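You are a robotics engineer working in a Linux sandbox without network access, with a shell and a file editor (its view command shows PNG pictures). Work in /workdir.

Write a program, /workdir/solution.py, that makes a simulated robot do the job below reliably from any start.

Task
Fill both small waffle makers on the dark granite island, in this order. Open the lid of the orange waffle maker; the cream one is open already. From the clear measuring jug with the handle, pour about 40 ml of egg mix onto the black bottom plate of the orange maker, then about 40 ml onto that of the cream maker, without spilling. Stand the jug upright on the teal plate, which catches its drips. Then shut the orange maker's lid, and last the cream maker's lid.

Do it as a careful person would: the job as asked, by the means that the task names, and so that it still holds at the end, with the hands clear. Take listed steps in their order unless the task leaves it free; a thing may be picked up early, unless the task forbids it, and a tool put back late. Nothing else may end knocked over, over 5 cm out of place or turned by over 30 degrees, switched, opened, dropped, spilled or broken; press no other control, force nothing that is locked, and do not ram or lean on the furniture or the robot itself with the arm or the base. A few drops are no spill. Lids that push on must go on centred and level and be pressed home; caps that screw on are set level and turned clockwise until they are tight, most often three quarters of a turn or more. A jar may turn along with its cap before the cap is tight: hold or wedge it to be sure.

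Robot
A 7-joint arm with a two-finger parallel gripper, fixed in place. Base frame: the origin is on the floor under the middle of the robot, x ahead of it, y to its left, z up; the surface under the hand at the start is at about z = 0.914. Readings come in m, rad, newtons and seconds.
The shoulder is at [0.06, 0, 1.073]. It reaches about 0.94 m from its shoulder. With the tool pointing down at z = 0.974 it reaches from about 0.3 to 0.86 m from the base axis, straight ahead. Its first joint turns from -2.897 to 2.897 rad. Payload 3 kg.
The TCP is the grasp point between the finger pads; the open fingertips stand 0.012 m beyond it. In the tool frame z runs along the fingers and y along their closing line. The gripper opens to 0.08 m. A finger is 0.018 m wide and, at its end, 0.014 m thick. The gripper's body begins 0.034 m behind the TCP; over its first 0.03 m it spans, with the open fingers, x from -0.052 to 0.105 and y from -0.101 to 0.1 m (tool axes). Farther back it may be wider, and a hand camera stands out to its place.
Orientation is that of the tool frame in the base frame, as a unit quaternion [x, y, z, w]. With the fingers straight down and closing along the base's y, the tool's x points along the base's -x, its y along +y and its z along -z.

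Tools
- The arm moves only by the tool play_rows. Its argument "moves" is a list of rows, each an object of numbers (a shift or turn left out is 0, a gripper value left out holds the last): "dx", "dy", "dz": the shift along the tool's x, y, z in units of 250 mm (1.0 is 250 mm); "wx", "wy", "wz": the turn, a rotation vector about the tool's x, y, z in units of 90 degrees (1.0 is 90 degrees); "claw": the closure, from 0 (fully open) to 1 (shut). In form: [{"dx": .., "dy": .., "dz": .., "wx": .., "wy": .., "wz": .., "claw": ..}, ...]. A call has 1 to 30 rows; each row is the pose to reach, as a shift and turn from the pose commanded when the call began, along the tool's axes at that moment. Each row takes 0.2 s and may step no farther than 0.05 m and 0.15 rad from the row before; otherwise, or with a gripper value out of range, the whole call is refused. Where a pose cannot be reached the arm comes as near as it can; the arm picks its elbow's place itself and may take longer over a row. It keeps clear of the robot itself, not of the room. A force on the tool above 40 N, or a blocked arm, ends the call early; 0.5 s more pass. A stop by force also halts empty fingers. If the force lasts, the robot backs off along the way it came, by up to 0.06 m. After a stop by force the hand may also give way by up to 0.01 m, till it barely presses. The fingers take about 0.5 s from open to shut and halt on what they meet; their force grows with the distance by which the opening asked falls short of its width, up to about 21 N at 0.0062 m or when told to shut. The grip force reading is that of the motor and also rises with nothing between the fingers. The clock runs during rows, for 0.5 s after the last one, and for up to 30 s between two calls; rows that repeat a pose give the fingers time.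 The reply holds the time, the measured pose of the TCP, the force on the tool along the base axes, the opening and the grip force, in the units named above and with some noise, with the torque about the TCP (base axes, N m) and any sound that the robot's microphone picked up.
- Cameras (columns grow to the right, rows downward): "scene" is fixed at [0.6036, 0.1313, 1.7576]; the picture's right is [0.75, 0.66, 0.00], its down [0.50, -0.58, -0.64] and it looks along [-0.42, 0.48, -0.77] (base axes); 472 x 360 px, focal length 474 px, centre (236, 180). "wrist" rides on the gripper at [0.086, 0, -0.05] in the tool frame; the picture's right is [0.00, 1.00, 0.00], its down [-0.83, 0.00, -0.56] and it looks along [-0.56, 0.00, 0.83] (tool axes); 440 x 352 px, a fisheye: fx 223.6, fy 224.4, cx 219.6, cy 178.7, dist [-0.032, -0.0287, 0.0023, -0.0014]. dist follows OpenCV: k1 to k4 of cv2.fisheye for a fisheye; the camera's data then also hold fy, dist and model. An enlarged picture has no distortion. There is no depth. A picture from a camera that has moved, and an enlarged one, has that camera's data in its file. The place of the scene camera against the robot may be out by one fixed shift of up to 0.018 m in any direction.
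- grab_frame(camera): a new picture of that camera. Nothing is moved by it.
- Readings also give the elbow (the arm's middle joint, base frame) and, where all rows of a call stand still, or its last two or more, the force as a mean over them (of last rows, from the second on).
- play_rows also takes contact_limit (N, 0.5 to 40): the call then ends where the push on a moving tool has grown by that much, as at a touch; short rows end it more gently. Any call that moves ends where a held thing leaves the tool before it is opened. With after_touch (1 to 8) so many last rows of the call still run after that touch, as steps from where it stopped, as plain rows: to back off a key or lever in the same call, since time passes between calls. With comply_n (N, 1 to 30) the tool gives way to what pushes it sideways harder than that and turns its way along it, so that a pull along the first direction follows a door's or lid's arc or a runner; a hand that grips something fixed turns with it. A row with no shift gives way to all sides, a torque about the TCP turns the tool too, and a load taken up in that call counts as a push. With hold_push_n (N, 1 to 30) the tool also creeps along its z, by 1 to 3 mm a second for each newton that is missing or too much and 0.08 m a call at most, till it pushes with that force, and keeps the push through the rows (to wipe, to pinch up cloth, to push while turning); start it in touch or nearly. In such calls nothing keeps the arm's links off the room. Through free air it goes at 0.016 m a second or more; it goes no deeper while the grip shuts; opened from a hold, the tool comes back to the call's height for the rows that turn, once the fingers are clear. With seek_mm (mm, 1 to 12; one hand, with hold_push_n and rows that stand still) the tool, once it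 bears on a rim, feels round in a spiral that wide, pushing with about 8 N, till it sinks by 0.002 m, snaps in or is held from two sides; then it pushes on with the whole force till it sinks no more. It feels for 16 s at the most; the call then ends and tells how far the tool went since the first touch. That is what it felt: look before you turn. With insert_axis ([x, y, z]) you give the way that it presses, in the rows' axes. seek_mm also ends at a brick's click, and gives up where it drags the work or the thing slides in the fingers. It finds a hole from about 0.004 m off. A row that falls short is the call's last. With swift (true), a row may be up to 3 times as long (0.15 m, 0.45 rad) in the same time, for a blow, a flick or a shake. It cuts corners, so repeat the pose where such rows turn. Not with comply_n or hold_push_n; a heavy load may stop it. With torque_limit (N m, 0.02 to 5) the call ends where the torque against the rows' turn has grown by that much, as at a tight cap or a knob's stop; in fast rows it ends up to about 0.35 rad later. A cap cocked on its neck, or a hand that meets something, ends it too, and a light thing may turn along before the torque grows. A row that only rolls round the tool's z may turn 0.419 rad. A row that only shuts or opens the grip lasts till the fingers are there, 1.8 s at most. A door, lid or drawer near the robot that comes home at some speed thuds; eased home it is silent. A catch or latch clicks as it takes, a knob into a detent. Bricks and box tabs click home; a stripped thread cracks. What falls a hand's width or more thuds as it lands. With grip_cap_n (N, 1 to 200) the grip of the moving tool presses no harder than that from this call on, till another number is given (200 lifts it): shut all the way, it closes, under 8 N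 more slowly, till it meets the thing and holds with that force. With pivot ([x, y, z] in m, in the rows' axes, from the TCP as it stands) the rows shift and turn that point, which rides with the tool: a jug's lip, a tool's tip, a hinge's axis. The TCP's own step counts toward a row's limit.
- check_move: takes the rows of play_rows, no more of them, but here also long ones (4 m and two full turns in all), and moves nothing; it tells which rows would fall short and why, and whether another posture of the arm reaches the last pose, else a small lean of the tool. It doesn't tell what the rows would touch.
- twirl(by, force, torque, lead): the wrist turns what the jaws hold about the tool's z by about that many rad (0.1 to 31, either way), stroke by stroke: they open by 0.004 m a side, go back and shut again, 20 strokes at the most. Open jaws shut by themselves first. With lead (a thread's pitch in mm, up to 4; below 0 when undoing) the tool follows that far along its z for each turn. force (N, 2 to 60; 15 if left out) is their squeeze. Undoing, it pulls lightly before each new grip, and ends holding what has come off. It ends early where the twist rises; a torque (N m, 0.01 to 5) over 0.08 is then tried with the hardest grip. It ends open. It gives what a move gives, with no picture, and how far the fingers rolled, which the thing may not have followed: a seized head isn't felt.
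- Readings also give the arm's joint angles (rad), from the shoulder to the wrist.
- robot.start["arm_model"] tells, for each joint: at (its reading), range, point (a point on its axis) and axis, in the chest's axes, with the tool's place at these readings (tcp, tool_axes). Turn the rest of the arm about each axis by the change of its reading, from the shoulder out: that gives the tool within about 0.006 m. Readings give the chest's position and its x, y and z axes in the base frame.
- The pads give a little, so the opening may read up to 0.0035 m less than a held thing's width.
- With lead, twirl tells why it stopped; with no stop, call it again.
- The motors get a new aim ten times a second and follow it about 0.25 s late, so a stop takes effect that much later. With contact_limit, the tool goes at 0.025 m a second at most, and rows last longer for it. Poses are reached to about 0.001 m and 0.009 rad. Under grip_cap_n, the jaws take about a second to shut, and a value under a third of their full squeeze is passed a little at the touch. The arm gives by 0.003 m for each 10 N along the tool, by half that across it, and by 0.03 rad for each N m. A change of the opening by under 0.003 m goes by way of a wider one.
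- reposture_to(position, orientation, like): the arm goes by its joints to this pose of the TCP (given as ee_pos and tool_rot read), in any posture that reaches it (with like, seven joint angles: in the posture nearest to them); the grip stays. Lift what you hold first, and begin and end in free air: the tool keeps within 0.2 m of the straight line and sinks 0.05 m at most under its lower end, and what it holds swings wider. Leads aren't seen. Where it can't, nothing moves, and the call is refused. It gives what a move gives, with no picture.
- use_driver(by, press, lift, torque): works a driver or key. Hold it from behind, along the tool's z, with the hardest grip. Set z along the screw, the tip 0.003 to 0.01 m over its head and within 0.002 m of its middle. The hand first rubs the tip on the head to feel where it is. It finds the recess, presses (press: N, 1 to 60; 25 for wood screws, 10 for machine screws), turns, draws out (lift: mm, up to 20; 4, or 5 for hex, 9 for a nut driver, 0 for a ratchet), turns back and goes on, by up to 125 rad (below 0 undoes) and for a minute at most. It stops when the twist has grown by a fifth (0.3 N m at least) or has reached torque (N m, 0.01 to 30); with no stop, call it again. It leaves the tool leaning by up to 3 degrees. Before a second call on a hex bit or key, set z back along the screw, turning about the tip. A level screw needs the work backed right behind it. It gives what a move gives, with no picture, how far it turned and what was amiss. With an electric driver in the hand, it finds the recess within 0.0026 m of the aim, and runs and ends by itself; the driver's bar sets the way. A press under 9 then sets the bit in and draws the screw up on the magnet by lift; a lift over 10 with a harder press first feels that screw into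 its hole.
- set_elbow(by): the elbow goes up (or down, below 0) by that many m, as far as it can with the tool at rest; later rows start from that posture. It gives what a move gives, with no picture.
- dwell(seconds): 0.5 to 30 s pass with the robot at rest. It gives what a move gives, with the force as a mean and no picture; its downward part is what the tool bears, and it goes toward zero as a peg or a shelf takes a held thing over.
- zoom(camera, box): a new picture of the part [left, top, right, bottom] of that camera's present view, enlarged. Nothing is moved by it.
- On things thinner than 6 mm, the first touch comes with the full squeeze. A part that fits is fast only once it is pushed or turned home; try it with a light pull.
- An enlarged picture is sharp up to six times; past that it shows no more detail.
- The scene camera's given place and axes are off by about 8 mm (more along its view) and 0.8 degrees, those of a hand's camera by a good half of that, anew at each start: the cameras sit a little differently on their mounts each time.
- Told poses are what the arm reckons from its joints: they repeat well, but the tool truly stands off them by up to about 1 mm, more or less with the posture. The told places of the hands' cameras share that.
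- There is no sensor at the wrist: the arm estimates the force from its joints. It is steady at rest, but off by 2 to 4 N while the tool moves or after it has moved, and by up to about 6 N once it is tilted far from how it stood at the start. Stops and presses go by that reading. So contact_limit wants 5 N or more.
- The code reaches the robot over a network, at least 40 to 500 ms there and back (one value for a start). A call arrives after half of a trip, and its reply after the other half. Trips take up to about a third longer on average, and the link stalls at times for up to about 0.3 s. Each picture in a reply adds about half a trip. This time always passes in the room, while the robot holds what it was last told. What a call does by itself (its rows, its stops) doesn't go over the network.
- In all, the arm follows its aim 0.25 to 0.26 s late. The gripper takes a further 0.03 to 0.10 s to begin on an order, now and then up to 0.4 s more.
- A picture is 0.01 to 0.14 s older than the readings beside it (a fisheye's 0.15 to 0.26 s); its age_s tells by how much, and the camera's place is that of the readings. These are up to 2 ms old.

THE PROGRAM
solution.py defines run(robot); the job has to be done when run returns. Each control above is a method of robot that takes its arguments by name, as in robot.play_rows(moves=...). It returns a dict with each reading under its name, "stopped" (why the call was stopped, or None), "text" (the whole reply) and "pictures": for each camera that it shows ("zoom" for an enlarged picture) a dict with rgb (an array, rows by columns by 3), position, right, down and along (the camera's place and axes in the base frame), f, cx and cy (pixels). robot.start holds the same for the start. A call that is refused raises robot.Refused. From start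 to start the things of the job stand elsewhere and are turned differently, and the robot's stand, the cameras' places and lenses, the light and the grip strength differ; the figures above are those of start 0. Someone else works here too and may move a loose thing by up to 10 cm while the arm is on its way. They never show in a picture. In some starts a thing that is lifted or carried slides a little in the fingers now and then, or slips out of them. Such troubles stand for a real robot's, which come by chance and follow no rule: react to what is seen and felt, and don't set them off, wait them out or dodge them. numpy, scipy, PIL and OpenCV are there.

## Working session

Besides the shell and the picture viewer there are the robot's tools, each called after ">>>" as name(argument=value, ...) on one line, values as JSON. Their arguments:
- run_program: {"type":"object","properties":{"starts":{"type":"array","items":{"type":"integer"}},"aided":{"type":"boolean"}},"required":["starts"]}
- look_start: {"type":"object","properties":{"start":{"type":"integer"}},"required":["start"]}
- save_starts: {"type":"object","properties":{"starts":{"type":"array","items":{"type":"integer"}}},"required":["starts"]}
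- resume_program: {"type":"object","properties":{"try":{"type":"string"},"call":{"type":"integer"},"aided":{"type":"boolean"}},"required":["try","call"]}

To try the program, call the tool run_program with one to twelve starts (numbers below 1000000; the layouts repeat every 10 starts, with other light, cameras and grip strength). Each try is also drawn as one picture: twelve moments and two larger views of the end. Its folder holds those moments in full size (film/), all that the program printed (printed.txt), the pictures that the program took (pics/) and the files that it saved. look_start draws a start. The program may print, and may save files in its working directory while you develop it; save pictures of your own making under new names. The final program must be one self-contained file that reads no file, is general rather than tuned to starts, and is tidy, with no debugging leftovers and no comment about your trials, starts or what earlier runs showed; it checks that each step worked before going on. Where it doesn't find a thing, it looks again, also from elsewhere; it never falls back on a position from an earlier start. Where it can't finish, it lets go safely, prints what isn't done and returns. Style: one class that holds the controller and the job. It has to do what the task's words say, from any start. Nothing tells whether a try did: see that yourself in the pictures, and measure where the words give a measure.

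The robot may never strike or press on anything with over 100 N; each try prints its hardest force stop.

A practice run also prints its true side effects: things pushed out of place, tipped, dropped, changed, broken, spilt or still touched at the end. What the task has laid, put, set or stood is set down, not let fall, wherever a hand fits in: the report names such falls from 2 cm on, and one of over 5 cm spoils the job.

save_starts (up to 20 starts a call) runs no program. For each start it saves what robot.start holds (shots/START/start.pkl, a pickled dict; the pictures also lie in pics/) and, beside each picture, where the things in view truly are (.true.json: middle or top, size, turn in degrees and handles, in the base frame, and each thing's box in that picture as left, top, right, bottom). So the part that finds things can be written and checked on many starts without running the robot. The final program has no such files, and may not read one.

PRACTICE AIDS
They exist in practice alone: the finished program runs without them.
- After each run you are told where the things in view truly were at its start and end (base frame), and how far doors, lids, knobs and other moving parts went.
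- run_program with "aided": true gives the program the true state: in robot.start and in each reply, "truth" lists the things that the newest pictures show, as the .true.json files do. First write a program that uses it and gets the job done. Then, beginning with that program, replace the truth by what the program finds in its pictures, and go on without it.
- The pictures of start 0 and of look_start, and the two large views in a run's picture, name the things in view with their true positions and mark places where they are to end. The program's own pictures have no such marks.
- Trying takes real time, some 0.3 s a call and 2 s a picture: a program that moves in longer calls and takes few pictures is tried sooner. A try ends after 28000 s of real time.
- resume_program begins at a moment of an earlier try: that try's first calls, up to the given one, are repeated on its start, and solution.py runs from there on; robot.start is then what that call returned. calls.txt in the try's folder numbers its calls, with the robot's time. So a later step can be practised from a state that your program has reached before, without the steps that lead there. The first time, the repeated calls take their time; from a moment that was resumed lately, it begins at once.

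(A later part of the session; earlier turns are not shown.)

```bash
cd /workdir; ls; cat dev/build.sh; wc -l dev/*.py; cat dev/debug.py
```

```text
dev
pics
runs
shots
solution.py
start0
tmp
#!/bin/sh
# build.sh [extra files]: no arguments = final program
cd /workdir; cat dev/p[0-9]*.py "$@" > solution.py; python3 -m py_compile solution.py && rm -rf __pycache__
  121 dev/base.py
   57 dev/data.py
   91 dev/debug.py
   19 dev/e1.py
   99 dev/e10.py
   26 dev/e11.py
   22 dev/e12.py
   27 dev/e2.py
   27 dev/e3.py
   42 dev/e4.py
   25 dev/e5.py
   25 dev/e6.py
    7 dev/e7.py
   32 dev/e8.py
   17 dev/e9.py
  220 dev/p0_head.py
  167 dev/p1_makers.py
   89 dev/p2_jug.py
  612 dev/p3_job.py
   43 dev/vis.py
   14 dev/x_cal.py
 1782 total


# ---- development wrapper ----
import traceback, pickle, time as _time
np.set_printoptions(precision=4, suppress=True, linewidth=170)
_log = open('log.txt', 'w')
_print = print
def log(*a):
    _log.write(' '.join(str(x) for x in a) + '\n'); _log.flush()
def print(*a):
    _print(*a); log('PRINT', *a)
TRUTH = {}; NOW = dict(t=0, n=0)
class Spy:
    def __init__(s, robot):
        s.r = robot; s.start = robot.start; s.Refused = robot.Refused
        for t in robot.start.get('truth', []): TRUTH[t['name']] = t
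    def __getattr__(s, name):
        def call(**k):
            NOW['n'] += 1
            r = getattr(s.r, name)(**k); NOW['t'] = r.get('time', NOW['t']); NOW['q'] = r.get('joint angles', NOW.get('q')); NOW['f'] = r.get('ft_force', NOW.get('f'))
            for t in r.get('truth', []): TRUTH[t['name']] = t
            if r.get('stopped'): log('   STOP', name, r['stopped'])
            if 'short by' in r.get('text', ''): log('   SHORT', [l for l in r['text'].split('\n') if 'short by' in l], NOW['q'])
            return r
        return call
def fmt(x):
    if isinstance(x, Maker): return f'Maker({x.middle[0]:.4f},{x.middle[1]:.4f},{math.degrees(x.front):.1f},lid {math.degrees(x.lid):.0f})'
    if isinstance(x, Jug): return f'Jug({x.middle[0]:.4f},{x.middle[1]:.4f},{math.degrees(x.handle):.1f})'
    if isinstance(x, Plate): return f'Plate({x.middle[0]:.4f},{x.middle[1]:.4f})'
    if isinstance(x, Hold): return f'Hold({math.degrees(x.swing):.1f},{x.out:.4f},{x.up:.4f})'
    if isinstance(x, (float, np.floating)): return f'{x:.3f}'
    if isinstance(x, (tuple, list)): return '(' + ' '.join(fmt(v) for v in x) + ')'
    if isinstance(x, (Picture, WaffleJob)) or callable(x): return '.'
    return str(x)
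def traced(f, name, extra=None, before=False):
    def g(*a, **k):
        if before: log(f'[{NOW["n"]} {NOW["t"]:.0f}s] > {name}', fmt(a))
        try: r = f(*a, **k)
        except Trouble as e:
            log(f'[{NOW["n"]}] {name} TROUBLE', e); raise
        if not before: log(f'[{NOW["n"]} {NOW["t"]:.0f}s] {name}', fmt(r), extra(a, r) if extra else '')
        return r
    return g
def true_hold(job):
    j = TRUTH.get('measuring jug')
    if not j: return ''
    t = math.atan2(job.axes[2, 0], -job.axes[2, 2]) + rad(j['tilt'])
    er = np.array([-math.cos(t), 0, -math.sin(t)]); ez = np.array([math.sin(t), 0, -math.cos(t)])
    foot = job.axes.T @ (np.array(j['centre']) - job.position) - 0.0145 * er - 0.0725 * ez
    return 'true ' + fmt(Hold(t, -foot @ er, -foot @ ez))
def install():
    G = globals()
    for n in ('calibrate_mount', 'read_volume', 'fit_jug', 'find_plate'): G[n] = traced(G[n], n)
    fl = fit_lid
    def fl2(p, c, m):
        r = fl(p, c, m)
        if p.eye[2] < 1.27: log('   fit_lid', c, fmt(r), 'shift', fmt(1e3 * apart(r[0].middle, m.middle)))
        return r
    G['fit_lid'] = fl2
    for n in ('locate',): setattr(WaffleJob, n, traced(getattr(WaffleJob, n), n, lambda a, r: a[1]))
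    for n in ('approach',): setattr(WaffleJob, n, traced(getattr(WaffleJob, n), n))
    WaffleJob.see_hold = traced(WaffleJob.see_hold, 'hold', lambda a, r: true_hold(a[0]))
    hs = WaffleJob.jug_has_slid
    def slid(s):
        r = hs(s)
        if r: log('   SLID')
        return r
    WaffleJob.jug_has_slid = slid
    tt = WaffleJob.tip_to
    def tip(s, m, t):
        tt(s, m, t); log(f'   tip [{NOW["n"]} {NOW["t"]:.1f}s] {math.degrees(t):.2f} -> {math.degrees(s.jug_tilt()):.2f}')
    WaffleJob.tip_to = tip
    yl = yellowness
    def yel(*a):
        y = yl(*a); log('      y', np.percentile(y, [5, 35, 50, 70, 95]).round(3)); return y
    G['yellowness'] = yel
    for n in ('survey', 'set_lid', 'swing_lid', 'take_jug', 'lift_jug', 'let_jug_swing', 'fill', 'park_jug', 'stand_jug'):
        f = getattr(WaffleJob, n)
        def h(s, *a, f=f, n=n):
            pickle.dump({k: v for k, v in s.__dict__.items() if k != 'robot'}, open(f'state_{NOW["n"]}_{n}.pkl', 'wb')) if 0 else 0
            if n in ('take_jug', 'fill', 'park_jug', 'set_lid'):
                log('STATE', NOW['n'], repr(dict(mount=s.mount.round(5).tolist(), hub=s.hub.round(4).tolist(), places={k: v.round(4).tolist() for k, v in s.places.items()}, hold=s.hold and [round(float(v), 4) for v in s.hold])))
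            return f(s, *a)
        setattr(WaffleJob, n, traced(h, n, before=True))
_run = run
def run(robot):
    install(); t0 = _time.process_time()
    try: (globals().get('experiment') or _run)(Spy(robot))
    except Exception:
        log(traceback.format_exc(limit=-3)); _print('EXC', traceback.format_exc().split('\n')[-2])
    log('END', NOW['n'], 'calls', NOW['t'], 's; cpu', round(_time.process_time() - t0))
```

```bash
cd /workdir; cat dev/p3_job.py
```

```text
SHOULDER = np.array([0.06, 0.0, 0.0])
TWIST_RANGE = (-5.2, 0.5)
CAMERA_SLANT = rad(34)
TRIES = 4
PORTION, ML_PER_RAD = 40.0, 14 / rad(1)
CARRY_TILT, READ_TILT, DRY_TILT, LAST_TILT = rad(50), rad(60), rad(66), rad(88)


def arm_bearing(point):
    return bearing(point - SHOULDER)


def round_base(angle, radius, z):
    return at_height(SHOULDER + radius * heading(angle), z)


def hand(side, lean):
    """Tool axes with the camera toward the bearing 'side' and the fingers leaning that way from plumb."""
    x = heading(side) * math.cos(lean) + UP * math.sin(lean)
    z = heading(side) * math.sin(lean) - UP * math.cos(lean)
    return np.column_stack([x, np.cross(z, x), z])


def side_of(axes):
    return bearing(axes[:, 1]) + math.pi / 2


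def twist_for(side, position):
    """The turn of the hand against the arm that comes nearest to this camera side within the wrist's range."""
    centre = np.mean(TWIST_RANGE)
    return np.clip(centre + wrap(side - arm_bearing(position) - centre), *TWIST_RANGE)


class Trouble(Exception):
    """A step did not go as planned."""


class Touch(Trouble):
    """The hand met something on its way."""


class WaffleJob:
    """The robot's controller and the job."""

    def __init__(self, robot):
        self.robot = robot
        self.claw = 0.0
        self.mount = np.zeros(6)
        self.hub = None
        self.places = {}
        self.makers = {}
        self.hold = None
        self.spent_tilt = DRY_TILT
        self.note(robot.start)
        self.first_frame = robot.start['pictures']['wrist']
        camera = Picture(self.first_frame)
        self.camera_place = self.axes.T @ (camera.eye - self.position)
        self.camera_axes = self.axes.T @ camera.axes

    # Moving

    def note(self, reply):
        self.position = np.array(reply['ee_pos'], float)
        self.axes = Rotation.from_quat(reply['tool_rot']).as_matrix()
        self.wrist_angle = reply['joint angles'][6]
        self.gap = reply['finger_gap']
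        return reply

    def play(self, poses, **options):
        """Lead the tool through these poses, one a row."""
        for first in range(0, len(poses), 22):
            rows = []
            for position, axes in poses[first:first + 22]:
                shift = self.axes.T @ (position - self.position) / 0.25
                spin = Rotation.from_matrix(self.axes.T @ axes).as_rotvec() / (math.pi / 2)
                rows.append(dict(zip(('dx', 'dy', 'dz', 'wx', 'wy', 'wz', 'claw'), map(float, [*shift, *spin, self.claw]))))
            try:
                reply = self.note(self.robot.play_rows(moves=rows, **options))
            except self.robot.Refused as refusal:
                raise Trouble(f'a move was refused: {refusal}') from None
            if reply['stopped']:
                raise (Touch if 'contact_limit' in options else Trouble)(f'a move was stopped: {reply["stopped"]}')
            if np.linalg.norm(self.position - position) > 0.009 or Rotation.from_matrix(self.axes.T @ axes).magnitude() > 0.07:
                raise Trouble('the arm fell short of a pose')

    def move(self, position, axes=None, stride=0.04, spin=0.12, **options):
        """A straight move, in rows of at most 'stride' m and 'spin' rad."""
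        shift = position - self.position
        rotation = np.zeros(3) if axes is None else Rotation.from_matrix(axes @ self.axes.T).as_rotvec()
        count = math.ceil(max(np.linalg.norm(shift) / stride, np.linalg.norm(rotation) / spin, 1))
        self.play([(self.position + part * shift, turn(part * rotation) @ self.axes)
                   for part in np.arange(1, count + 1) / count], **options)

    def travel(self, position, axes, stride=0.04, spin=0.12):
        """A move round the base, the hand turning the way its wrist allows; then the elbow is raised again."""
        twist = -math.pi - self.wrist_angle
        twist += wrap(side_of(self.axes) - arm_bearing(self.position) - twist)
        start = np.array([arm_bearing(self.position), apart(self.position, SHOULDER), self.position[2], twist])
        goal = np.array([arm_bearing(position), apart(position, SHOULDER), position[2], twist_for(side_of(axes), position)])
        upright, upright_goal = (turn(-side_of(a) * UP) @ a for a in (self.axes, axes))
        lean = Rotation.from_matrix(upright_goal @ upright.T).as_rotvec()
        way = goal - start
        length = np.linalg.norm(way[:3] * [max(start[1], goal[1]), 1, 1])
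        count = math.ceil(max(length / stride, math.hypot(way[0] + way[3], np.linalg.norm(lean)) / spin, 1))
        poses = []
        for part in np.arange(1, count + 1) / count:
            now = start + part * way
            poses.append((round_base(*now[:3]), turn((now[0] + now[3]) * UP) @ turn(part * lean) @ upright))
        self.play(poses)
        self.raise_elbow()

    def raise_elbow(self):
        try:
            self.note(self.robot.set_elbow(by=0.2))
        except self.robot.Refused:
            pass

    def grip(self, claw, **options):
        self.claw = claw
        self.play([(self.position, self.axes)], **options)
        self.wait(0.5)

    def wait(self, seconds):
        self.note(self.robot.dwell(seconds=seconds))

    def rise_to(self, z, stride=0.04):
        if self.position[2] < z - 0.005:
            self.move(at_height(self.position, z), stride=stride)

    def swing_to_hub(self, z, **pace):
        """To the free place in front of the makers, without turning the wrist."""
        self.travel(at_height(self.hub, z), turn((arm_bearing(self.hub) - arm_bearing(self.position)) * UP) @ self.axes, **pace)

    def let_go(self, claw):
        """Open the fingers and draw them back."""
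        self.grip(claw)
        self.hold = None
        self.move(self.position - 0.05 * self.axes[:, 2], stride=0.02)

    # Looking

    def photo(self, camera='wrist'):
        self.wait(0.5)
        return Picture(self.robot.grab_frame(camera=camera)['pictures'][camera], self.mount if camera == 'wrist' else None)

    def zoom(self, points):
        """An enlarged wrist picture that holds these points."""
        right, down, along = (self.axes @ self.camera_axes).T
        camera = Picture({**self.first_frame, 'position': self.position + self.axes @ self.camera_place,
                          'right': right, 'down': down, 'along': along}, self.mount)
        pixels = camera.pixels(points)
        centre, half = (pixels.min(axis=0) + pixels.max(axis=0)) / 2, max(np.ptp(pixels, axis=0).max() / 2, 20)
        centre = np.clip(centre, 10, camera.size - 10)
        box = [*np.maximum(centre - half, 0), *np.minimum(centre + half, camera.size)]
        return Picture(self.robot.zoom(camera='wrist', box=[int(round(v)) for v in box])['pictures']['zoom'], self.mount)

    def look_at(self, point, side=None, back=None, height=1.36):
        """A picture of a point from above, the camera standing 'back' from it toward the bearing 'side'."""
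        side = bearing(self.hub - point) if side is None else side
        back = max(0.15, apart(point, self.hub) - 0.1) if back is None else back
        eye = at_height(point + back * heading(side), height)
        axes = hand(side, CAMERA_SLANT - math.atan2(back, height - point[2]))
        self.rise_to(1.19)
        try:
            self.travel(eye - axes @ self.camera_place, axes)
        except Trouble:
            if self.position[2] < 1.18:
                raise
        return self.photo()

    def locate(self, name, finder, attempt=0):
        """Look for a thing where it was last seen, then from other sides, then all along the counter."""
        last = self.places.get(name, at_height(self.hub, COUNTER))
        views = [(last, aside) for aside in np.roll([0, 0.7, -0.7], -attempt)]
        views += [(round_base(angle, 0.55, COUNTER), 0) for angle in arm_bearing(self.hub) + np.array([0, 0.6, -0.6, 1.2, -1.2])
                  if abs(angle) < rad(115)]
        for point, aside in views:
            found = finder(self.look_at(point, bearing(self.hub - point) + aside), point)
            if found and apart(found.middle, point) > 0.12:
                found = finder(self.look_at(found.middle), found.middle)
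            if found:
                self.places[name] = found.middle
                return found
        raise Trouble(f'the {name} was not found')

    def locate_maker(self, colour, attempt=0):
        def finder(picture, near):
            return find_open_maker(picture, colour, near, 0.35) or find_shut_maker(picture, colour, near, 0.35)

        self.makers[colour] = self.locate(f'{colour} maker', finder, attempt)
        return self.makers[colour]

    def locate_plate(self):
        return self.locate('teal plate', lambda picture, near: find_plate(picture, near, 0.35))

    def locate_jug(self, attempt=0):
        def finder(picture, near):
            near = at_height(near, self.places.get('jug', COUNTER * UP)[2])
            jugs = (fit_jug(self.zoom(circle(spot + LIP[2] * UP, 0.11)), spot) for spot in [*yolk_spots(picture, near, 0.35), near])
            return next(filter(None, jugs), None)

        return self.locate('jug', finder, attempt)

    def survey(self):
        """Find the working area, and learn how the wrist camera sits."""
        if arm_bearing(self.position) > rad(90):
            # The robot's own mast is in the way of a straight rise on this side.
            self.move(round_base(rad(80), min(apart(self.position, SHOULDER), 0.39), self.position[2]))
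        self.rise_to(1.33)
        for angle in np.radians([45, 0, 80, -45, -90, -135]):
            pictures = [self.photo('scene'), self.photo()]
            spots = [spot for picture in pictures
                     for spot in picture.spots(picture.colours['orange'], 0.99 * UP, 1.0, (0, 0.05), (0.075, 0.09), 0.45)
                     if 0.3 < apart(spot, SHOULDER) < 0.9]
            if spots:
                break
            self.travel(round_base(angle, 0.42, 1.33), hand(angle + math.pi, 0))
        else:
            raise Trouble('the orange maker was not found')
        orange = spots[0]
        outward = arm_bearing(orange)
        self.hub = round_base(outward + 0.1, 0.42, 1.33)
        self.swing_to_hub(1.33)
        middle = at_height(self.hub + (apart(orange, SHOULDER) - 0.42) * heading(outward + 0.4), COUNTER)
        for lift in (0, 0.03):
            frames = [self.look_at(middle, outward + twist, back, height + lift).data
                      for twist, back, height in ((-math.pi, 0.16, 1.31), (-math.pi / 2, 0.12, 1.27), (0, 0.03, 1.29))]
            self.mount, agreeing = calibrate_mount(frames, middle)
            if agreeing > 40:
                break
        self.places = {'orange maker': orange, 'cream maker': middle, 'teal plate': middle}
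        for picture in [self.photo('scene'), *(Picture(frame, self.mount) for frame in frames)]:
            cream, plate = find_open_maker(picture, 'cream', middle, 0.4), find_plate(picture, middle, 0.6)
            self.places.update({name: thing.middle for name, thing in (('cream maker', cream), ('teal plate', plate)) if thing})
            for spot in yolk_spots(picture, middle, 0.6)[:1]:
                if apart(spot, SHOULDER) < 0.8:
                    self.places.setdefault('jug', spot)

    # Lids

    def set_lid(self, colour, goal):
        """Open or shut a lid until a look from above shows it so."""
        for attempt in range(TRIES + 1):
            maker = self.locate_maker(colour, attempt // 2)
            if maker.lid == goal:
                return
            if attempt < TRIES:
                try:
                    self.swing_lid(colour, maker, goal)
                except Trouble as trouble:
                    print(f'Trying the {colour} lid again: {trouble}')
                    self.let_go(0.0)
        raise Trouble(f'the {colour} lid does not follow')

    def swing_lid(self, colour, maker, goal):
        """Pinch the lid's handle across its legs, lightly so that it can turn in the fingers, and lead it round."""
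        def pose(angle):
            axes = hand(maker.front, rad(-30) + 0.18 * angle)
            return on_lid(maker._replace(lid=angle), LID_LEGS) - axes @ [-0.002, 0, 0.009], axes

        position, axes = pose(maker.lid)
        self.grip(0.0)
        self.travel(position - 0.05 * axes[:, 2] + (0.08 if maker.lid == SHUT else 0) * UP, axes)
        seen, score = fit_lid(self.photo(), colour, maker)
        if score < 0.25 or apart(seen.middle, maker.middle) > 0.009:
            raise Trouble('the maker is no longer where it was')
        self.move(position - 0.03 * axes[:, 2], axes)
        self.move(position, axes, stride=0.01, contact_limit=15)
        self.grip(1.0, grip_cap_n=5)
        if abs(self.gap - LID_LEGS_WIDTH) > 0.006:
            raise Trouble('the fingers missed the handle')
        angles = np.linspace(maker.lid, np.clip(goal, rad(3), rad(97)), 22)
        self.play([pose(angle) for angle in angles[1:]])
        self.let_go(0.0)

    # Taking the jug

    def holds_jug(self):
        return self.hold is not None and abs(self.gap - HANDLE_WIDTH) < 0.005

    def take_jug(self):
        """Pick the jug up and bring it into the hold for pouring."""
        inward = 0.0
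        for attempt in range(2 * TRIES):
            jug = self.locate_jug(attempt)
            try:
                jug = self.lift_jug(jug, inward)
            except Trouble as trouble:
                if self.holds_jug():
                    raise
                print(f'Trying the jug again: {trouble}')
                if isinstance(trouble, Touch):
                    inward = min(inward + 0.008, 0.016)
                self.let_go(0.3)
            else:
                if self.hold.is_sound():
                    return self.let_jug_swing()
                print('Putting the jug back: it sits badly in the fingers.')
                self.stand_jug(self.resting_place(), jug.handle + math.pi)
                inward = 0.0
            self.rise_to(1.19)
            self.swing_to_hub(1.25)
        raise Trouble('the jug could not be lifted')

    def lift_jug(self, jug, inward):
        """Pinch the top corner of the handle from above, with the camera over the jug, and lift.

        Where there is little room behind the handle, the pinch goes 'inward' along its top.
        """
        def pose():
            place = jug.middle + turn(jug.handle * UP) @ pinch
            return place, hand(arm_bearing(place) + twist_for(jug.handle + math.pi, place), 0)

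        pinch = PINCH + inward * np.array([-1, 0, 0.4])
        self.claw = 0.3
        place, axes = pose()
        self.travel(at_height(self.hub, 1.24), turn((arm_bearing(self.hub) - arm_bearing(place)) * UP) @ axes)
        self.travel(place + 0.15 * UP + 0.06 * axes[:, 0], axes)
        self.wait(0.5)
        seen = fit_jug(self.zoom(circle(jug.middle + LIP[2] * UP + 0.01 * heading(jug.handle), 0.085)), jug.middle)
        if not seen or abs(wrap(seen.handle - jug.handle)) > 0.3:
            raise Trouble('the jug is no longer where it was')
        jug = seen
        place, axes = pose()
        self.move(place + 0.06 * UP, axes, contact_limit=12)
        self.move(place, axes, stride=0.01, contact_limit=12)
        self.grip(1.0, grip_cap_n=200)
        self.hold = Hold(rad(18), pinch[0], pinch[2])
        if not self.holds_jug():
            raise Trouble('the fingers missed the handle')
        self.rise_to(place[2] + 0.06, stride=0.005)
        self.rise_to(place[2] + 0.15, stride=0.015)
        self.hold = self.see_hold(rad(24))
        return jug

    def let_jug_swing(self):
        """Lean the hand back while the jug hangs in an eased grip, until the camera looks over its spout."""
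        side, lean, squeeze = arm_bearing(self.hub) - 1.3, rad(45), 20
        self.swing_to_hub(1.19, stride=0.02, spin=0.08)
        self.travel(self.position, hand(side, 0), spin=0.08)
        self.grip(1.0, grip_cap_n=squeeze)
        self.move(self.position, hand(side, lean), spin=0.05)
        self.hold = self.hold._replace(swing=rad(58))
        while True:
            self.hold = self.see_hold(rad(36))
            if self.hold.swing > rad(75) or squeeze < 7:
                break
            if self.hold.swing - lean > rad(8):
                lean += max(0.7 * (rad(80) - self.hold.swing), rad(4))
                self.move(self.position, hand(side, lean), spin=0.05)
            else:
                squeeze *= 0.8
                self.grip(1.0, grip_cap_n=squeeze)
        self.grip(1.0, grip_cap_n=200)
        self.hold = self.see_hold(rad(9))
        self.spent_tilt -= rad(2)
        if self.hold.swing < rad(70):
            raise Trouble('the jug does not swing in the fingers')
        self.move(self.position, hand(side, self.hold.swing - CARRY_TILT), spin=0.05)

    def see_hold(self, leeway):
        """How the jug sits in the fingers now."""
        for nudge in (0.01, -0.01, 0):
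            if self.hold.swing - leeway < rad(55):
                picture = self.photo()
            else:
                self.wait(0.5)
                rims = [self.hold._replace(swing=self.hold.swing + change).in_tool(RIM * [1.15, 1.15, 1]) for change in (-leeway, leeway)]
                picture = self.zoom(self.position + np.concatenate(rims) @ self.axes.T)
            if not self.holds_jug():
                raise Trouble('the jug left the fingers')
            hold = fit_hold(picture, self.position, self.axes, self.hold, leeway)
            if hold:
                return hold
            self.move(self.position + abs(nudge) * UP + 2 * nudge * self.axes[:, 1], stride=0.01)
            leeway = max(leeway, rad(24))
        raise Trouble('the jug cannot be seen in the hand')

    def watch_hold(self):
        """Look at the held jug; if it has slid in the fingers, go on from how it sits now."""
        hold = self.see_hold(rad(9))
        sights = [h.in_tool(RIM) - self.camera_place for h in (hold, self.hold)]
        sights = [sight / np.linalg.norm(sight, axis=1, keepdims=True) for sight in sights]
        if np.linalg.norm(sights[0] - sights[1], axis=1).mean() > 0.012:
            print('The jug has slid in the fingers.')
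            self.hold = hold
            self.spent_tilt -= rad(2)

    def jug_pose(self, point, place, side, tilt):
        """The tool's pose that brings this point of the held jug to 'place', spout toward 'side'."""
        axes = hand(side, self.hold.swing - tilt)
        return place - axes @ self.hold.in_tool(point), axes

    def jug_tilt(self):
        return self.hold.swing - math.atan2(self.axes[2, 0], -self.axes[2, 2])

    def ease_jug(self):
        """Tilt the held jug back so that nothing can run out, and raise it clear of the things on the counter."""
        lean = self.hold.swing - min(self.jug_tilt(), CARRY_TILT)
        self.move(at_height(self.position, max(self.position[2], 1.19)), hand(side_of(self.axes), lean), stride=0.015, spin=0.04)

    # Pouring

    def spout_pose(self, maker, tilt, back, above=0.0):
        """The lip 'back' from the plate's middle, as low as the jug's foot allows over the things beside it."""
        side = pour_side(maker)
        foot_drop = LIP[2] * math.cos(tilt) - (TOE[0] - LIP[0]) * math.sin(tilt)
        return self.jug_pose(LIP, maker.middle - back * heading(side) + (max(0.037, foot_drop + 0.008) + above) * UP, side, tilt)

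    def reading_pose(self, maker):
        """The pose in which the camera sees the whole plate just past the jug's lip."""
        axes = hand(pour_side(maker), self.hold.swing - READ_TILT)
        sight = turn([0, rad(10), 0]) @ (self.hold.in_tool(LIP) - self.camera_place)
        return maker.middle - axes @ (self.camera_place + 0.335 * sight / np.linalg.norm(sight)), axes

    def check_hold(self):
        self.watch_hold()
        if not self.hold.is_sound():
            raise Trouble('the jug sits badly in the fingers')

    def approach(self, colour):
        """Bring the jug before an open maker. Returns the maker as it stands now."""
        for back, above in ((0.07, 0.06), (0.16, 0.1), (0.07, 0.06), (0.2, 0.14), (0.07, 0.06)):
            maker = self.makers[colour]
            self.check_hold()
            self.rise_to(self.spout_pose(maker, CARRY_TILT, back, above)[0][2], stride=0.02)
            self.travel(*self.spout_pose(maker, CARRY_TILT, back, above), stride=0.02, spin=0.06)
            seen = find_open_maker(self.photo(), colour, maker.middle, 0.2)
            if seen:
                self.makers[colour], self.places[f'{colour} maker'] = seen, seen.middle
                if apart(seen.middle, maker.middle) < 0.02:
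                    self.check_hold()
                    self.move(*self.reading_pose(seen), stride=0.015, spin=0.04)
                    self.wait(0.5)
                    return seen
        raise Trouble(f'the open {colour} maker was not found')

    def see_iron(self, maker):
        """A close picture of the maker's plate, and the maker as it stands in that picture."""
        picture = self.zoom(circle(maker.middle, 0.07))
        middle = fit_iron(picture, maker.middle)
        if middle is None or apart(middle, maker.middle) > 0.01:
            raise Trouble('the maker is no longer where it was')
        return picture, maker._replace(middle=middle)

    def tip_to(self, maker, tilt):
        if tilt > LAST_TILT:
            raise Trouble('no egg mix comes out')
        self.move(*self.spout_pose(maker, tilt, 0.012), stride=0.008, spin=0.015)

    def cover_plate(self, maker):
        """Tip the jug little by little until the egg mix has spread over the dry plate."""
        def hues():
            return yellowness(*self.see_iron(maker))

        dry = np.percentile(hues(), 35)
        tilt, limit = self.spent_tilt - rad(1), self.spent_tilt + rad(7 if self.spent_tilt < DRY_TILT else 3)
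        self.tip_to(maker, tilt - rad(2))
        dry = min(np.percentile(hues(), 35), dry + 0.02)
        while tilt < limit:
            self.tip_to(maker, tilt)
            self.spent_tilt = self.jug_tilt()
            self.wait(1.0)
            wet = np.mean(hues() > dry + 0.035)
            if wet > 0.4:
                break
            tilt = self.spent_tilt + rad(0.5 if wet > 0.03 else 1.0)

    def measure(self, maker):
        """Stop the flow, draw the jug aside and read the level on the plate once it has settled."""
        if self.jug_tilt() > READ_TILT + rad(1):
            self.move(*self.spout_pose(maker, READ_TILT, 0.012), stride=0.01, spin=0.04)
            self.wait(1.5)
        position, axes = self.reading_pose(maker)
        for aside in (0, 0, 0.02, -0.02, 0):
            self.move(position + aside * axes[:, 1], axes, stride=0.015, spin=0.04)
            self.wait(2.0)
            volume = read_volume(*self.see_iron(maker))
            if volume is not None:
                return max(volume, 0)
        raise Trouble('the level on the plate cannot be read')

    def top_up(self, maker):
        """Pour in small steps, each a little steeper than the last, until the plate holds its portion."""
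        while (volume := self.measure(maker)) < PORTION - 2.5:
            self.check_hold()
            tilt = self.spent_tilt + np.clip(0.85 * (PORTION - volume) / ML_PER_RAD, rad(0.2), rad(1.5))
            self.tip_to(maker, tilt - rad(2))
            self.see_iron(maker)
            self.tip_to(maker, tilt)
            self.spent_tilt = max(self.jug_tilt(), self.spent_tilt + rad(0.05))
            self.wait(4.0)
        return volume

    def fill(self, colour):
        """Pour one portion onto the plate of an open maker."""
        dry = True
        for _ in range(TRIES):
            try:
                if not self.holds_jug():
                    self.take_jug()
                maker = self.approach(colour)
                if dry:
                    dry = False
                    self.cover_plate(maker)
                print(f'The {colour} maker holds about {self.top_up(maker):.0f} ml.')
                return self.ease_jug()
            except Trouble as trouble:
                print(f'Going on afresh with the {colour} maker: {trouble}')
                if not self.holds_jug():
                    self.let_go(0.3)
                elif self.hold.is_sound() and self.hold.swing > rad(70):
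                    self.ease_jug()
                else:
                    self.park_jug()
        raise Trouble(f'the {colour} maker could not be filled')

    # Setting the jug down

    def resting_place(self):
        """Where the jug stood, but a little nearer to the makers, which leaves the hand more room."""
        place = self.places['jug']
        return place + 0.035 * (place[2] < PLATE_FLOOR) * heading(bearing(self.places['orange maker'] - place))

    def hover_pose(self, place, side, height):
        """The pose that holds the jug's toe at this height over where it is to stand."""
        return self.jug_pose(TOE, place - TOE[0] * heading(side) + height * UP, side, min(self.hold.swing, rad(35)))

    def stand_jug(self, place, side):
        """Set the jug on its toe, roll it upright as the handle turns in the fingers, and let go."""
        self.move(*self.hover_pose(place, side, 0.08), stride=0.02, spin=0.05)
        self.move(*self.hover_pose(place, side, 0.03), stride=0.01)
        self.watch_hold()
        self.move(*self.hover_pose(place, side, 0.01), stride=0.005)
        self.move(*self.hover_pose(place, side, 0), stride=0.002)
        toe, tilt = place - TOE[0] * heading(side), self.jug_tilt()
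        self.play([(self.jug_pose(TOE, toe, side, now)[0], hand(side, max(self.hold.swing - tilt - 0.3 * (tilt - now), 0)))
                   for now in np.linspace(tilt, 0, 21)[1:]])
        self.places['jug'] = place
        self.let_go(0.2)

    def carry_to_plate(self):
        """Bring the held jug over the teal plate. Returns the plate's middle."""
        for back in (0.2, 0, 0, 0.28, 0, 0.2, 0):
            place = self.places['teal plate']
            side = arm_bearing(place)
            self.travel(*self.hover_pose(place - back * heading(side), side, 0.11 if back else 0.08), stride=0.02, spin=0.06)
            plate = find_plate(self.photo(), place, 0.3)
            if plate:
                self.places['teal plate'] = plate.middle
                if not back and apart(plate.middle, place) < 0.015:
                    return plate.middle
        raise Trouble('the teal plate was not found')

    def park_jug(self):
        """Stand the jug on the teal plate, until a look from above shows it upright there."""
        for _ in range(TRIES):
            try:
                if not self.holds_jug():
                    self.take_jug()
                self.ease_jug()
                place = self.carry_to_plate()
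                self.stand_jug(place, arm_bearing(place))
            except Trouble as trouble:
                print(f'Trying to stand the jug again: {trouble}')
                if self.holds_jug():
                    continue
                self.let_go(0.3)
            if apart(self.locate_jug().middle, self.locate_plate().middle) < 0.03:
                return
        raise Trouble('the jug could not be stood on the plate')

    # The job

    def leave_safely(self):
        """Set down what the hand holds and draw it clear."""
        if self.holds_jug():
            self.ease_jug()
            place = self.resting_place()
            side = bearing(place - self.hub)
            self.travel(*self.hover_pose(place, side, 0.11), stride=0.02, spin=0.06)
            self.stand_jug(place, side)
        else:
            self.let_go(0.0)
        self.rise_to(1.22)

    def run(self):
        steps = [('look round', self.survey),
                 ('open the orange lid', lambda: self.set_lid('orange', OPEN)),
                 ('see that the cream lid is open', lambda: self.set_lid('cream', OPEN)),
                 ('fill the orange maker', lambda: self.fill('orange')),
                 ('fill the cream maker', lambda: self.fill('cream')),
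                 ('stand the jug on the teal plate', self.park_jug),
                 ('shut the orange lid', lambda: self.set_lid('orange', SHUT)),
                 ('shut the cream lid', lambda: self.set_lid('cream', SHUT))]
        for done, (_, step) in enumerate(steps):
            try:
                step()
            except (Trouble, self.robot.Refused) as trouble:
                print(f'Stopped: {trouble}. Not done: {"; ".join(name for name, _ in steps[done:])}.')
                try:
                    self.leave_safely()
                except (Trouble, self.robot.Refused) as hindrance:
                    print(f'The hand could not be drawn clear: {hindrance}')
                return
        print('Both makers are filled and shut, and the jug stands on the teal plate.')


def run(robot):
    WaffleJob(robot).run()
```

```bash
cd /workdir; cat dev/p0_head.py
```

```text
"""Fill two waffle makers from a measuring jug, park the jug on the teal plate, shut both lids."""
import math
from collections import namedtuple
from functools import cached_property

import cv2
import numpy as np
from scipy import ndimage
from scipy.optimize import least_squares, minimize
from scipy.spatial.transform import Rotation

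rad = math.radians
UP = np.array([0.0, 0.0, 1.0])
COUNTER = 0.914


def heading(angle):
    return np.array([math.cos(angle), math.sin(angle), 0.0])


def bearing(v):
    return math.atan2(v[1], v[0])


def wrap(angle):
    return (angle + math.pi) % (2 * math.pi) - math.pi


def turn(vector):
    return Rotation.from_rotvec(vector).as_matrix()


def at_height(p, z):
    return np.array([p[0], p[1], z])


def apart(a, b):
    """Distance in the plane of the counter."""
    return math.hypot(a[0] - b[0], a[1] - b[1])


def ramp(value, zero, one):
    return np.clip((value - zero) / (one - zero), 0, 1)


def smooth(image, sigma):
    return cv2.GaussianBlur(image, (0, 0), sigma)


def climb(score, start, steps):
    """The local maximum of score near start, and its value."""
    start, steps, n = np.asarray(start), np.asarray(steps), len(start)
    best = minimize(lambda u: -score(start + u * steps), np.zeros(n), method='Nelder-Mead',
                    options=dict(initial_simplex=np.eye(n + 1, n, -1), xatol=0.02, fatol=1e-4))
    return start + best.x * steps, -best.fun


class Picture:
    """An image with its camera. 'mount' corrects the told camera: shift and turn in its own axes."""

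    def __init__(self, data, mount=None):
        self.data = data
        self.rgb = np.asarray(data['rgb'], np.float32)
        self.grey = self.rgb.mean(axis=2)
        self.size = np.array(self.grey.shape[::-1])
        self.focal = np.array([data['f'], data.get('fy', data['f'])])
        self.dist = np.array(data['dist']) if 'dist' in data else None
        self.centre = np.array([data['cx'], data['cy']]) - 0.5
        self.axes = Rotation.from_matrix(np.column_stack([data['right'], data['down'], data['along']])).as_matrix()
        self.eye = np.array(data['position'], float)
        if mount is not None:
            self.eye = self.eye + self.axes @ mount[:3]
            self.axes = self.axes @ turn(mount[3:])

    def pixels(self, points):
        v = (np.asarray(points) - self.eye) @ self.axes
        if self.dist is None:
            return self.centre + self.focal * v[..., :2] / np.maximum(v[..., 2:], 1e-6)
        off = np.maximum(np.hypot(v[..., 0], v[..., 1]), 1e-9)
        angle = np.minimum(np.arctan2(off, v[..., 2]), 1.3)
        bent = angle * np.polyval([*self.dist[::-1], 1.0], angle ** 2)
        return self.centre + self.focal * v[..., :2] * (bent / off)[..., None]

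    def rays(self, pixels):
        xy = (np.asarray(pixels, float) - self.centre) / self.focal
        if self.dist is not None:
            flat = cv2.fisheye.undistortPoints(xy.reshape(-1, 1, 2), np.eye(3), self.dist)
            xy = flat.reshape(xy.shape)
        return np.concatenate([xy, np.ones_like(xy[..., :1])], axis=-1) @ self.axes.T

    def on_level(self, pixels, z):
        """Where the rays of these pixels meet the level z."""
        d = self.rays(pixels)
        return self.eye + d * (z - self.eye[2]) / np.minimum(d[..., 2:], -1e-3)

    def shows(self, pixels, margin=1):
        inside = np.all((pixels >= margin) & (pixels <= self.size - 1 - margin), axis=-1)
        if self.dist is not None:
            inside &= np.linalg.norm((pixels - self.centre) / self.focal, axis=-1) < 0.95
        return inside

    def sample(self, image, pixels):
        return ndimage.map_coordinates(image, [pixels[..., 1], pixels[..., 0]], order=1, mode='nearest')

    def plan(self, image, middle, half, step):
        """The level through 'middle' seen from above: image (columns along x), seen mask, and each cell's place."""
        ticks = np.arange(-round(half / step), round(half / step) + 1) * step
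        places = middle + np.stack([*np.meshgrid(ticks, ticks), np.zeros((len(ticks),) * 2)], axis=-1)
        pixels = self.pixels(places).astype(np.float32)
        return cv2.remap(image, pixels[..., 0], pixels[..., 1], cv2.INTER_CUBIC), self.shows(pixels), places

    def read(self, image, points):
        """The image's values at these points of the room, nan where they are out of view."""
        pixels = self.pixels(points)
        return np.where(self.shows(pixels), self.sample(image, pixels), np.nan)

    @cached_property
    def colours(self):
        """How much each pixel looks like each colour of the job, from 0 to 1."""
        r, g, b = smooth(self.rgb, 0.6).transpose(2, 0, 1)
        full = np.maximum(r, g) + 25
        warm, yellow = (r - g) / full, (g - b) / full
        return dict(orange=ramp(warm - yellow, 0.14, 0.26) * ramp(warm, 0.15, 0.3),
                    cream=ramp(g, 50, 90) * ramp(yellow, 0.06, 0.12) * ramp(warm, 0.2, 0.14) * ramp(warm, -0.06, 0),
                    teal=ramp((np.minimum(g, 1.2 * b) - r) / full, 0.12, 0.3),
                    yolk=ramp(yellow, 0.28, 0.4) * ramp(warm, 0.02, 0.1) * ramp(g / full, 0.5, 0.58))

    @cached_property
    def shade(self):
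        return np.log(smooth(self.grey, 0.7) + 15)

    def grain(self, blur):
        """The direction of lines and edges at each pixel, whatever their contrast, as a doubled angle."""
        rows, cols = np.gradient(self.shade)
        slope = cols + 1j * rows
        field = -slope ** 2 / (np.abs(slope) ** 2 + 0.04 ** 2)
        return smooth(field.real, blur), smooth(field.imag, blur)

    def follows(self, grain, curve):
        """How well lines in the picture run along a closed curve: about 0 by chance, 1 at best."""
        pixels = self.pixels(curve)
        way = np.roll(pixels, -1, axis=-2) - np.roll(pixels, 1, axis=-2)
        angle = 2 * np.arctan2(way[..., 1], way[..., 0])
        along = self.sample(grain[0], pixels) * np.cos(angle) + self.sample(grain[1], pixels) * np.sin(angle)
        return np.mean(along * self.shows(pixels), axis=-1)

    def spots(self, image, middle, half, high, low, least):
        """Places on the level of 'middle' where the image is higher in one ring round them than in another, best first."""
        step = 0.0025
        plan, seen, places = self.plan(image, middle, half, step)
        ticks = np.arange(-round(max(*high, *low) / step), round(max(*high, *low) / step) + 1) * step
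        radius = np.hypot(*np.meshgrid(ticks, ticks))
        rings = [(radius >= inner) & (radius <= outer) for inner, outer in (high, low)]
        response = cv2.filter2D(plan * seen, -1, rings[0] / rings[0].sum() - rings[1] / rings[1].sum())
        below = np.linalg.norm(places - self.eye, axis=-1) < 2.5 * (self.eye[2] - middle[2])
        tops = seen & below & (response > least) & (response == ndimage.maximum_filter(response, 15))
        return places[tops][np.argsort(-response[tops])]


def band_pass(image, fine, coarse):
    return smooth(image, fine) - smooth(image, coarse)


def peak_shift(before, peak, after):
    """Sub-sample place of a maximum from its two neighbours."""
    return 0.5 * (before - after) / np.minimum(before - 2 * peak + after, -1e-9)


def granite_matches(a, b, middle, reach):
    """Pixel pairs of two pictures that show the same specks of the counter."""
    step, half = 0.0015, 11
    plans = []
    for picture in (a, b):
        image, seen, places = picture.plan(picture.rgb, middle, 0.36, step)
        grey = np.maximum(image.mean(axis=2), 0)
        steep = np.linalg.norm(places - picture.eye, axis=-1) < 1.75 * (picture.eye[2] - COUNTER)
        stone = seen & steep & (np.ptp(image, axis=2) < 0.25 * grey + 14) & (grey < 150)
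        stone = cv2.erode(stone.astype(np.uint8), np.ones((2 * half + 1,) * 2, np.uint8))
        plans.append((band_pass(np.log(grey + 15), 0.8, 5), stone))
    (first, stone_a), (second, stone_b) = plans
    wide = half + reach
    pairs = []
    for row in range(wide, len(first) - wide, 10):
        for col in range(wide, len(first) - wide, 10):
            if not (stone_a[row, col] and stone_b[row, col]):
                continue
            score = cv2.matchTemplate(second[row - wide:row + wide + 1, col - wide:col + wide + 1],
                                      first[row - half:row + half + 1, col - half:col + half + 1],
                                      cv2.TM_CCOEFF_NORMED)
            _, best, _, (x, y) = cv2.minMaxLoc(score)
            if best > 0.7 and 0 < x < 2 * reach and 0 < y < 2 * reach:
                shift = [x - reach + peak_shift(*score[y, x - 1:x + 2]), y - reach + peak_shift(*score[y - 1:y + 2, x]), 0]
                pairs.append((a.pixels(places[row, col]), b.pixels(places[row, col] + step * np.array(shift))))
    return np.array(pairs).reshape(-1, 2, 2)


def calibrate_mount(frames, middle):
    """How the wrist camera sits on its mount, from the counter's pattern in several frames.

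    Returns the correction and the number of specks that agree with it.
    """
    mount, agreeing = np.zeros(6), 0
    spread = np.array([0.004] * 3 + [0.008] * 3)
    for reach, tolerance in ((16, 0.002), (4, 0.0006)):
        pictures = [Picture(frame, mount) for frame in frames]
        links = [(i, j, granite_matches(pictures[i], pictures[j], middle, reach))
                 for i in range(len(frames)) for j in range(i)]
        links = [link for link in links if len(link[2])]
        if not links:
            break

        def gaps(m):
            views = [Picture(frame, m) for frame in frames]
            return np.concatenate([(views[i].on_level(px[:, 0], COUNTER) - views[j].on_level(px[:, 1], COUNTER))[:, :2]
                                   for i, j, px in links])

        mount = least_squares(lambda m: np.r_[gaps(m).ravel() / tolerance, 0.5 * m / spread], mount,
                              loss='cauchy', x_scale=spread).x
        agreeing = int(np.sum(np.linalg.norm(gaps(mount), axis=1) < 0.0012))
    return mount, agreeing
```

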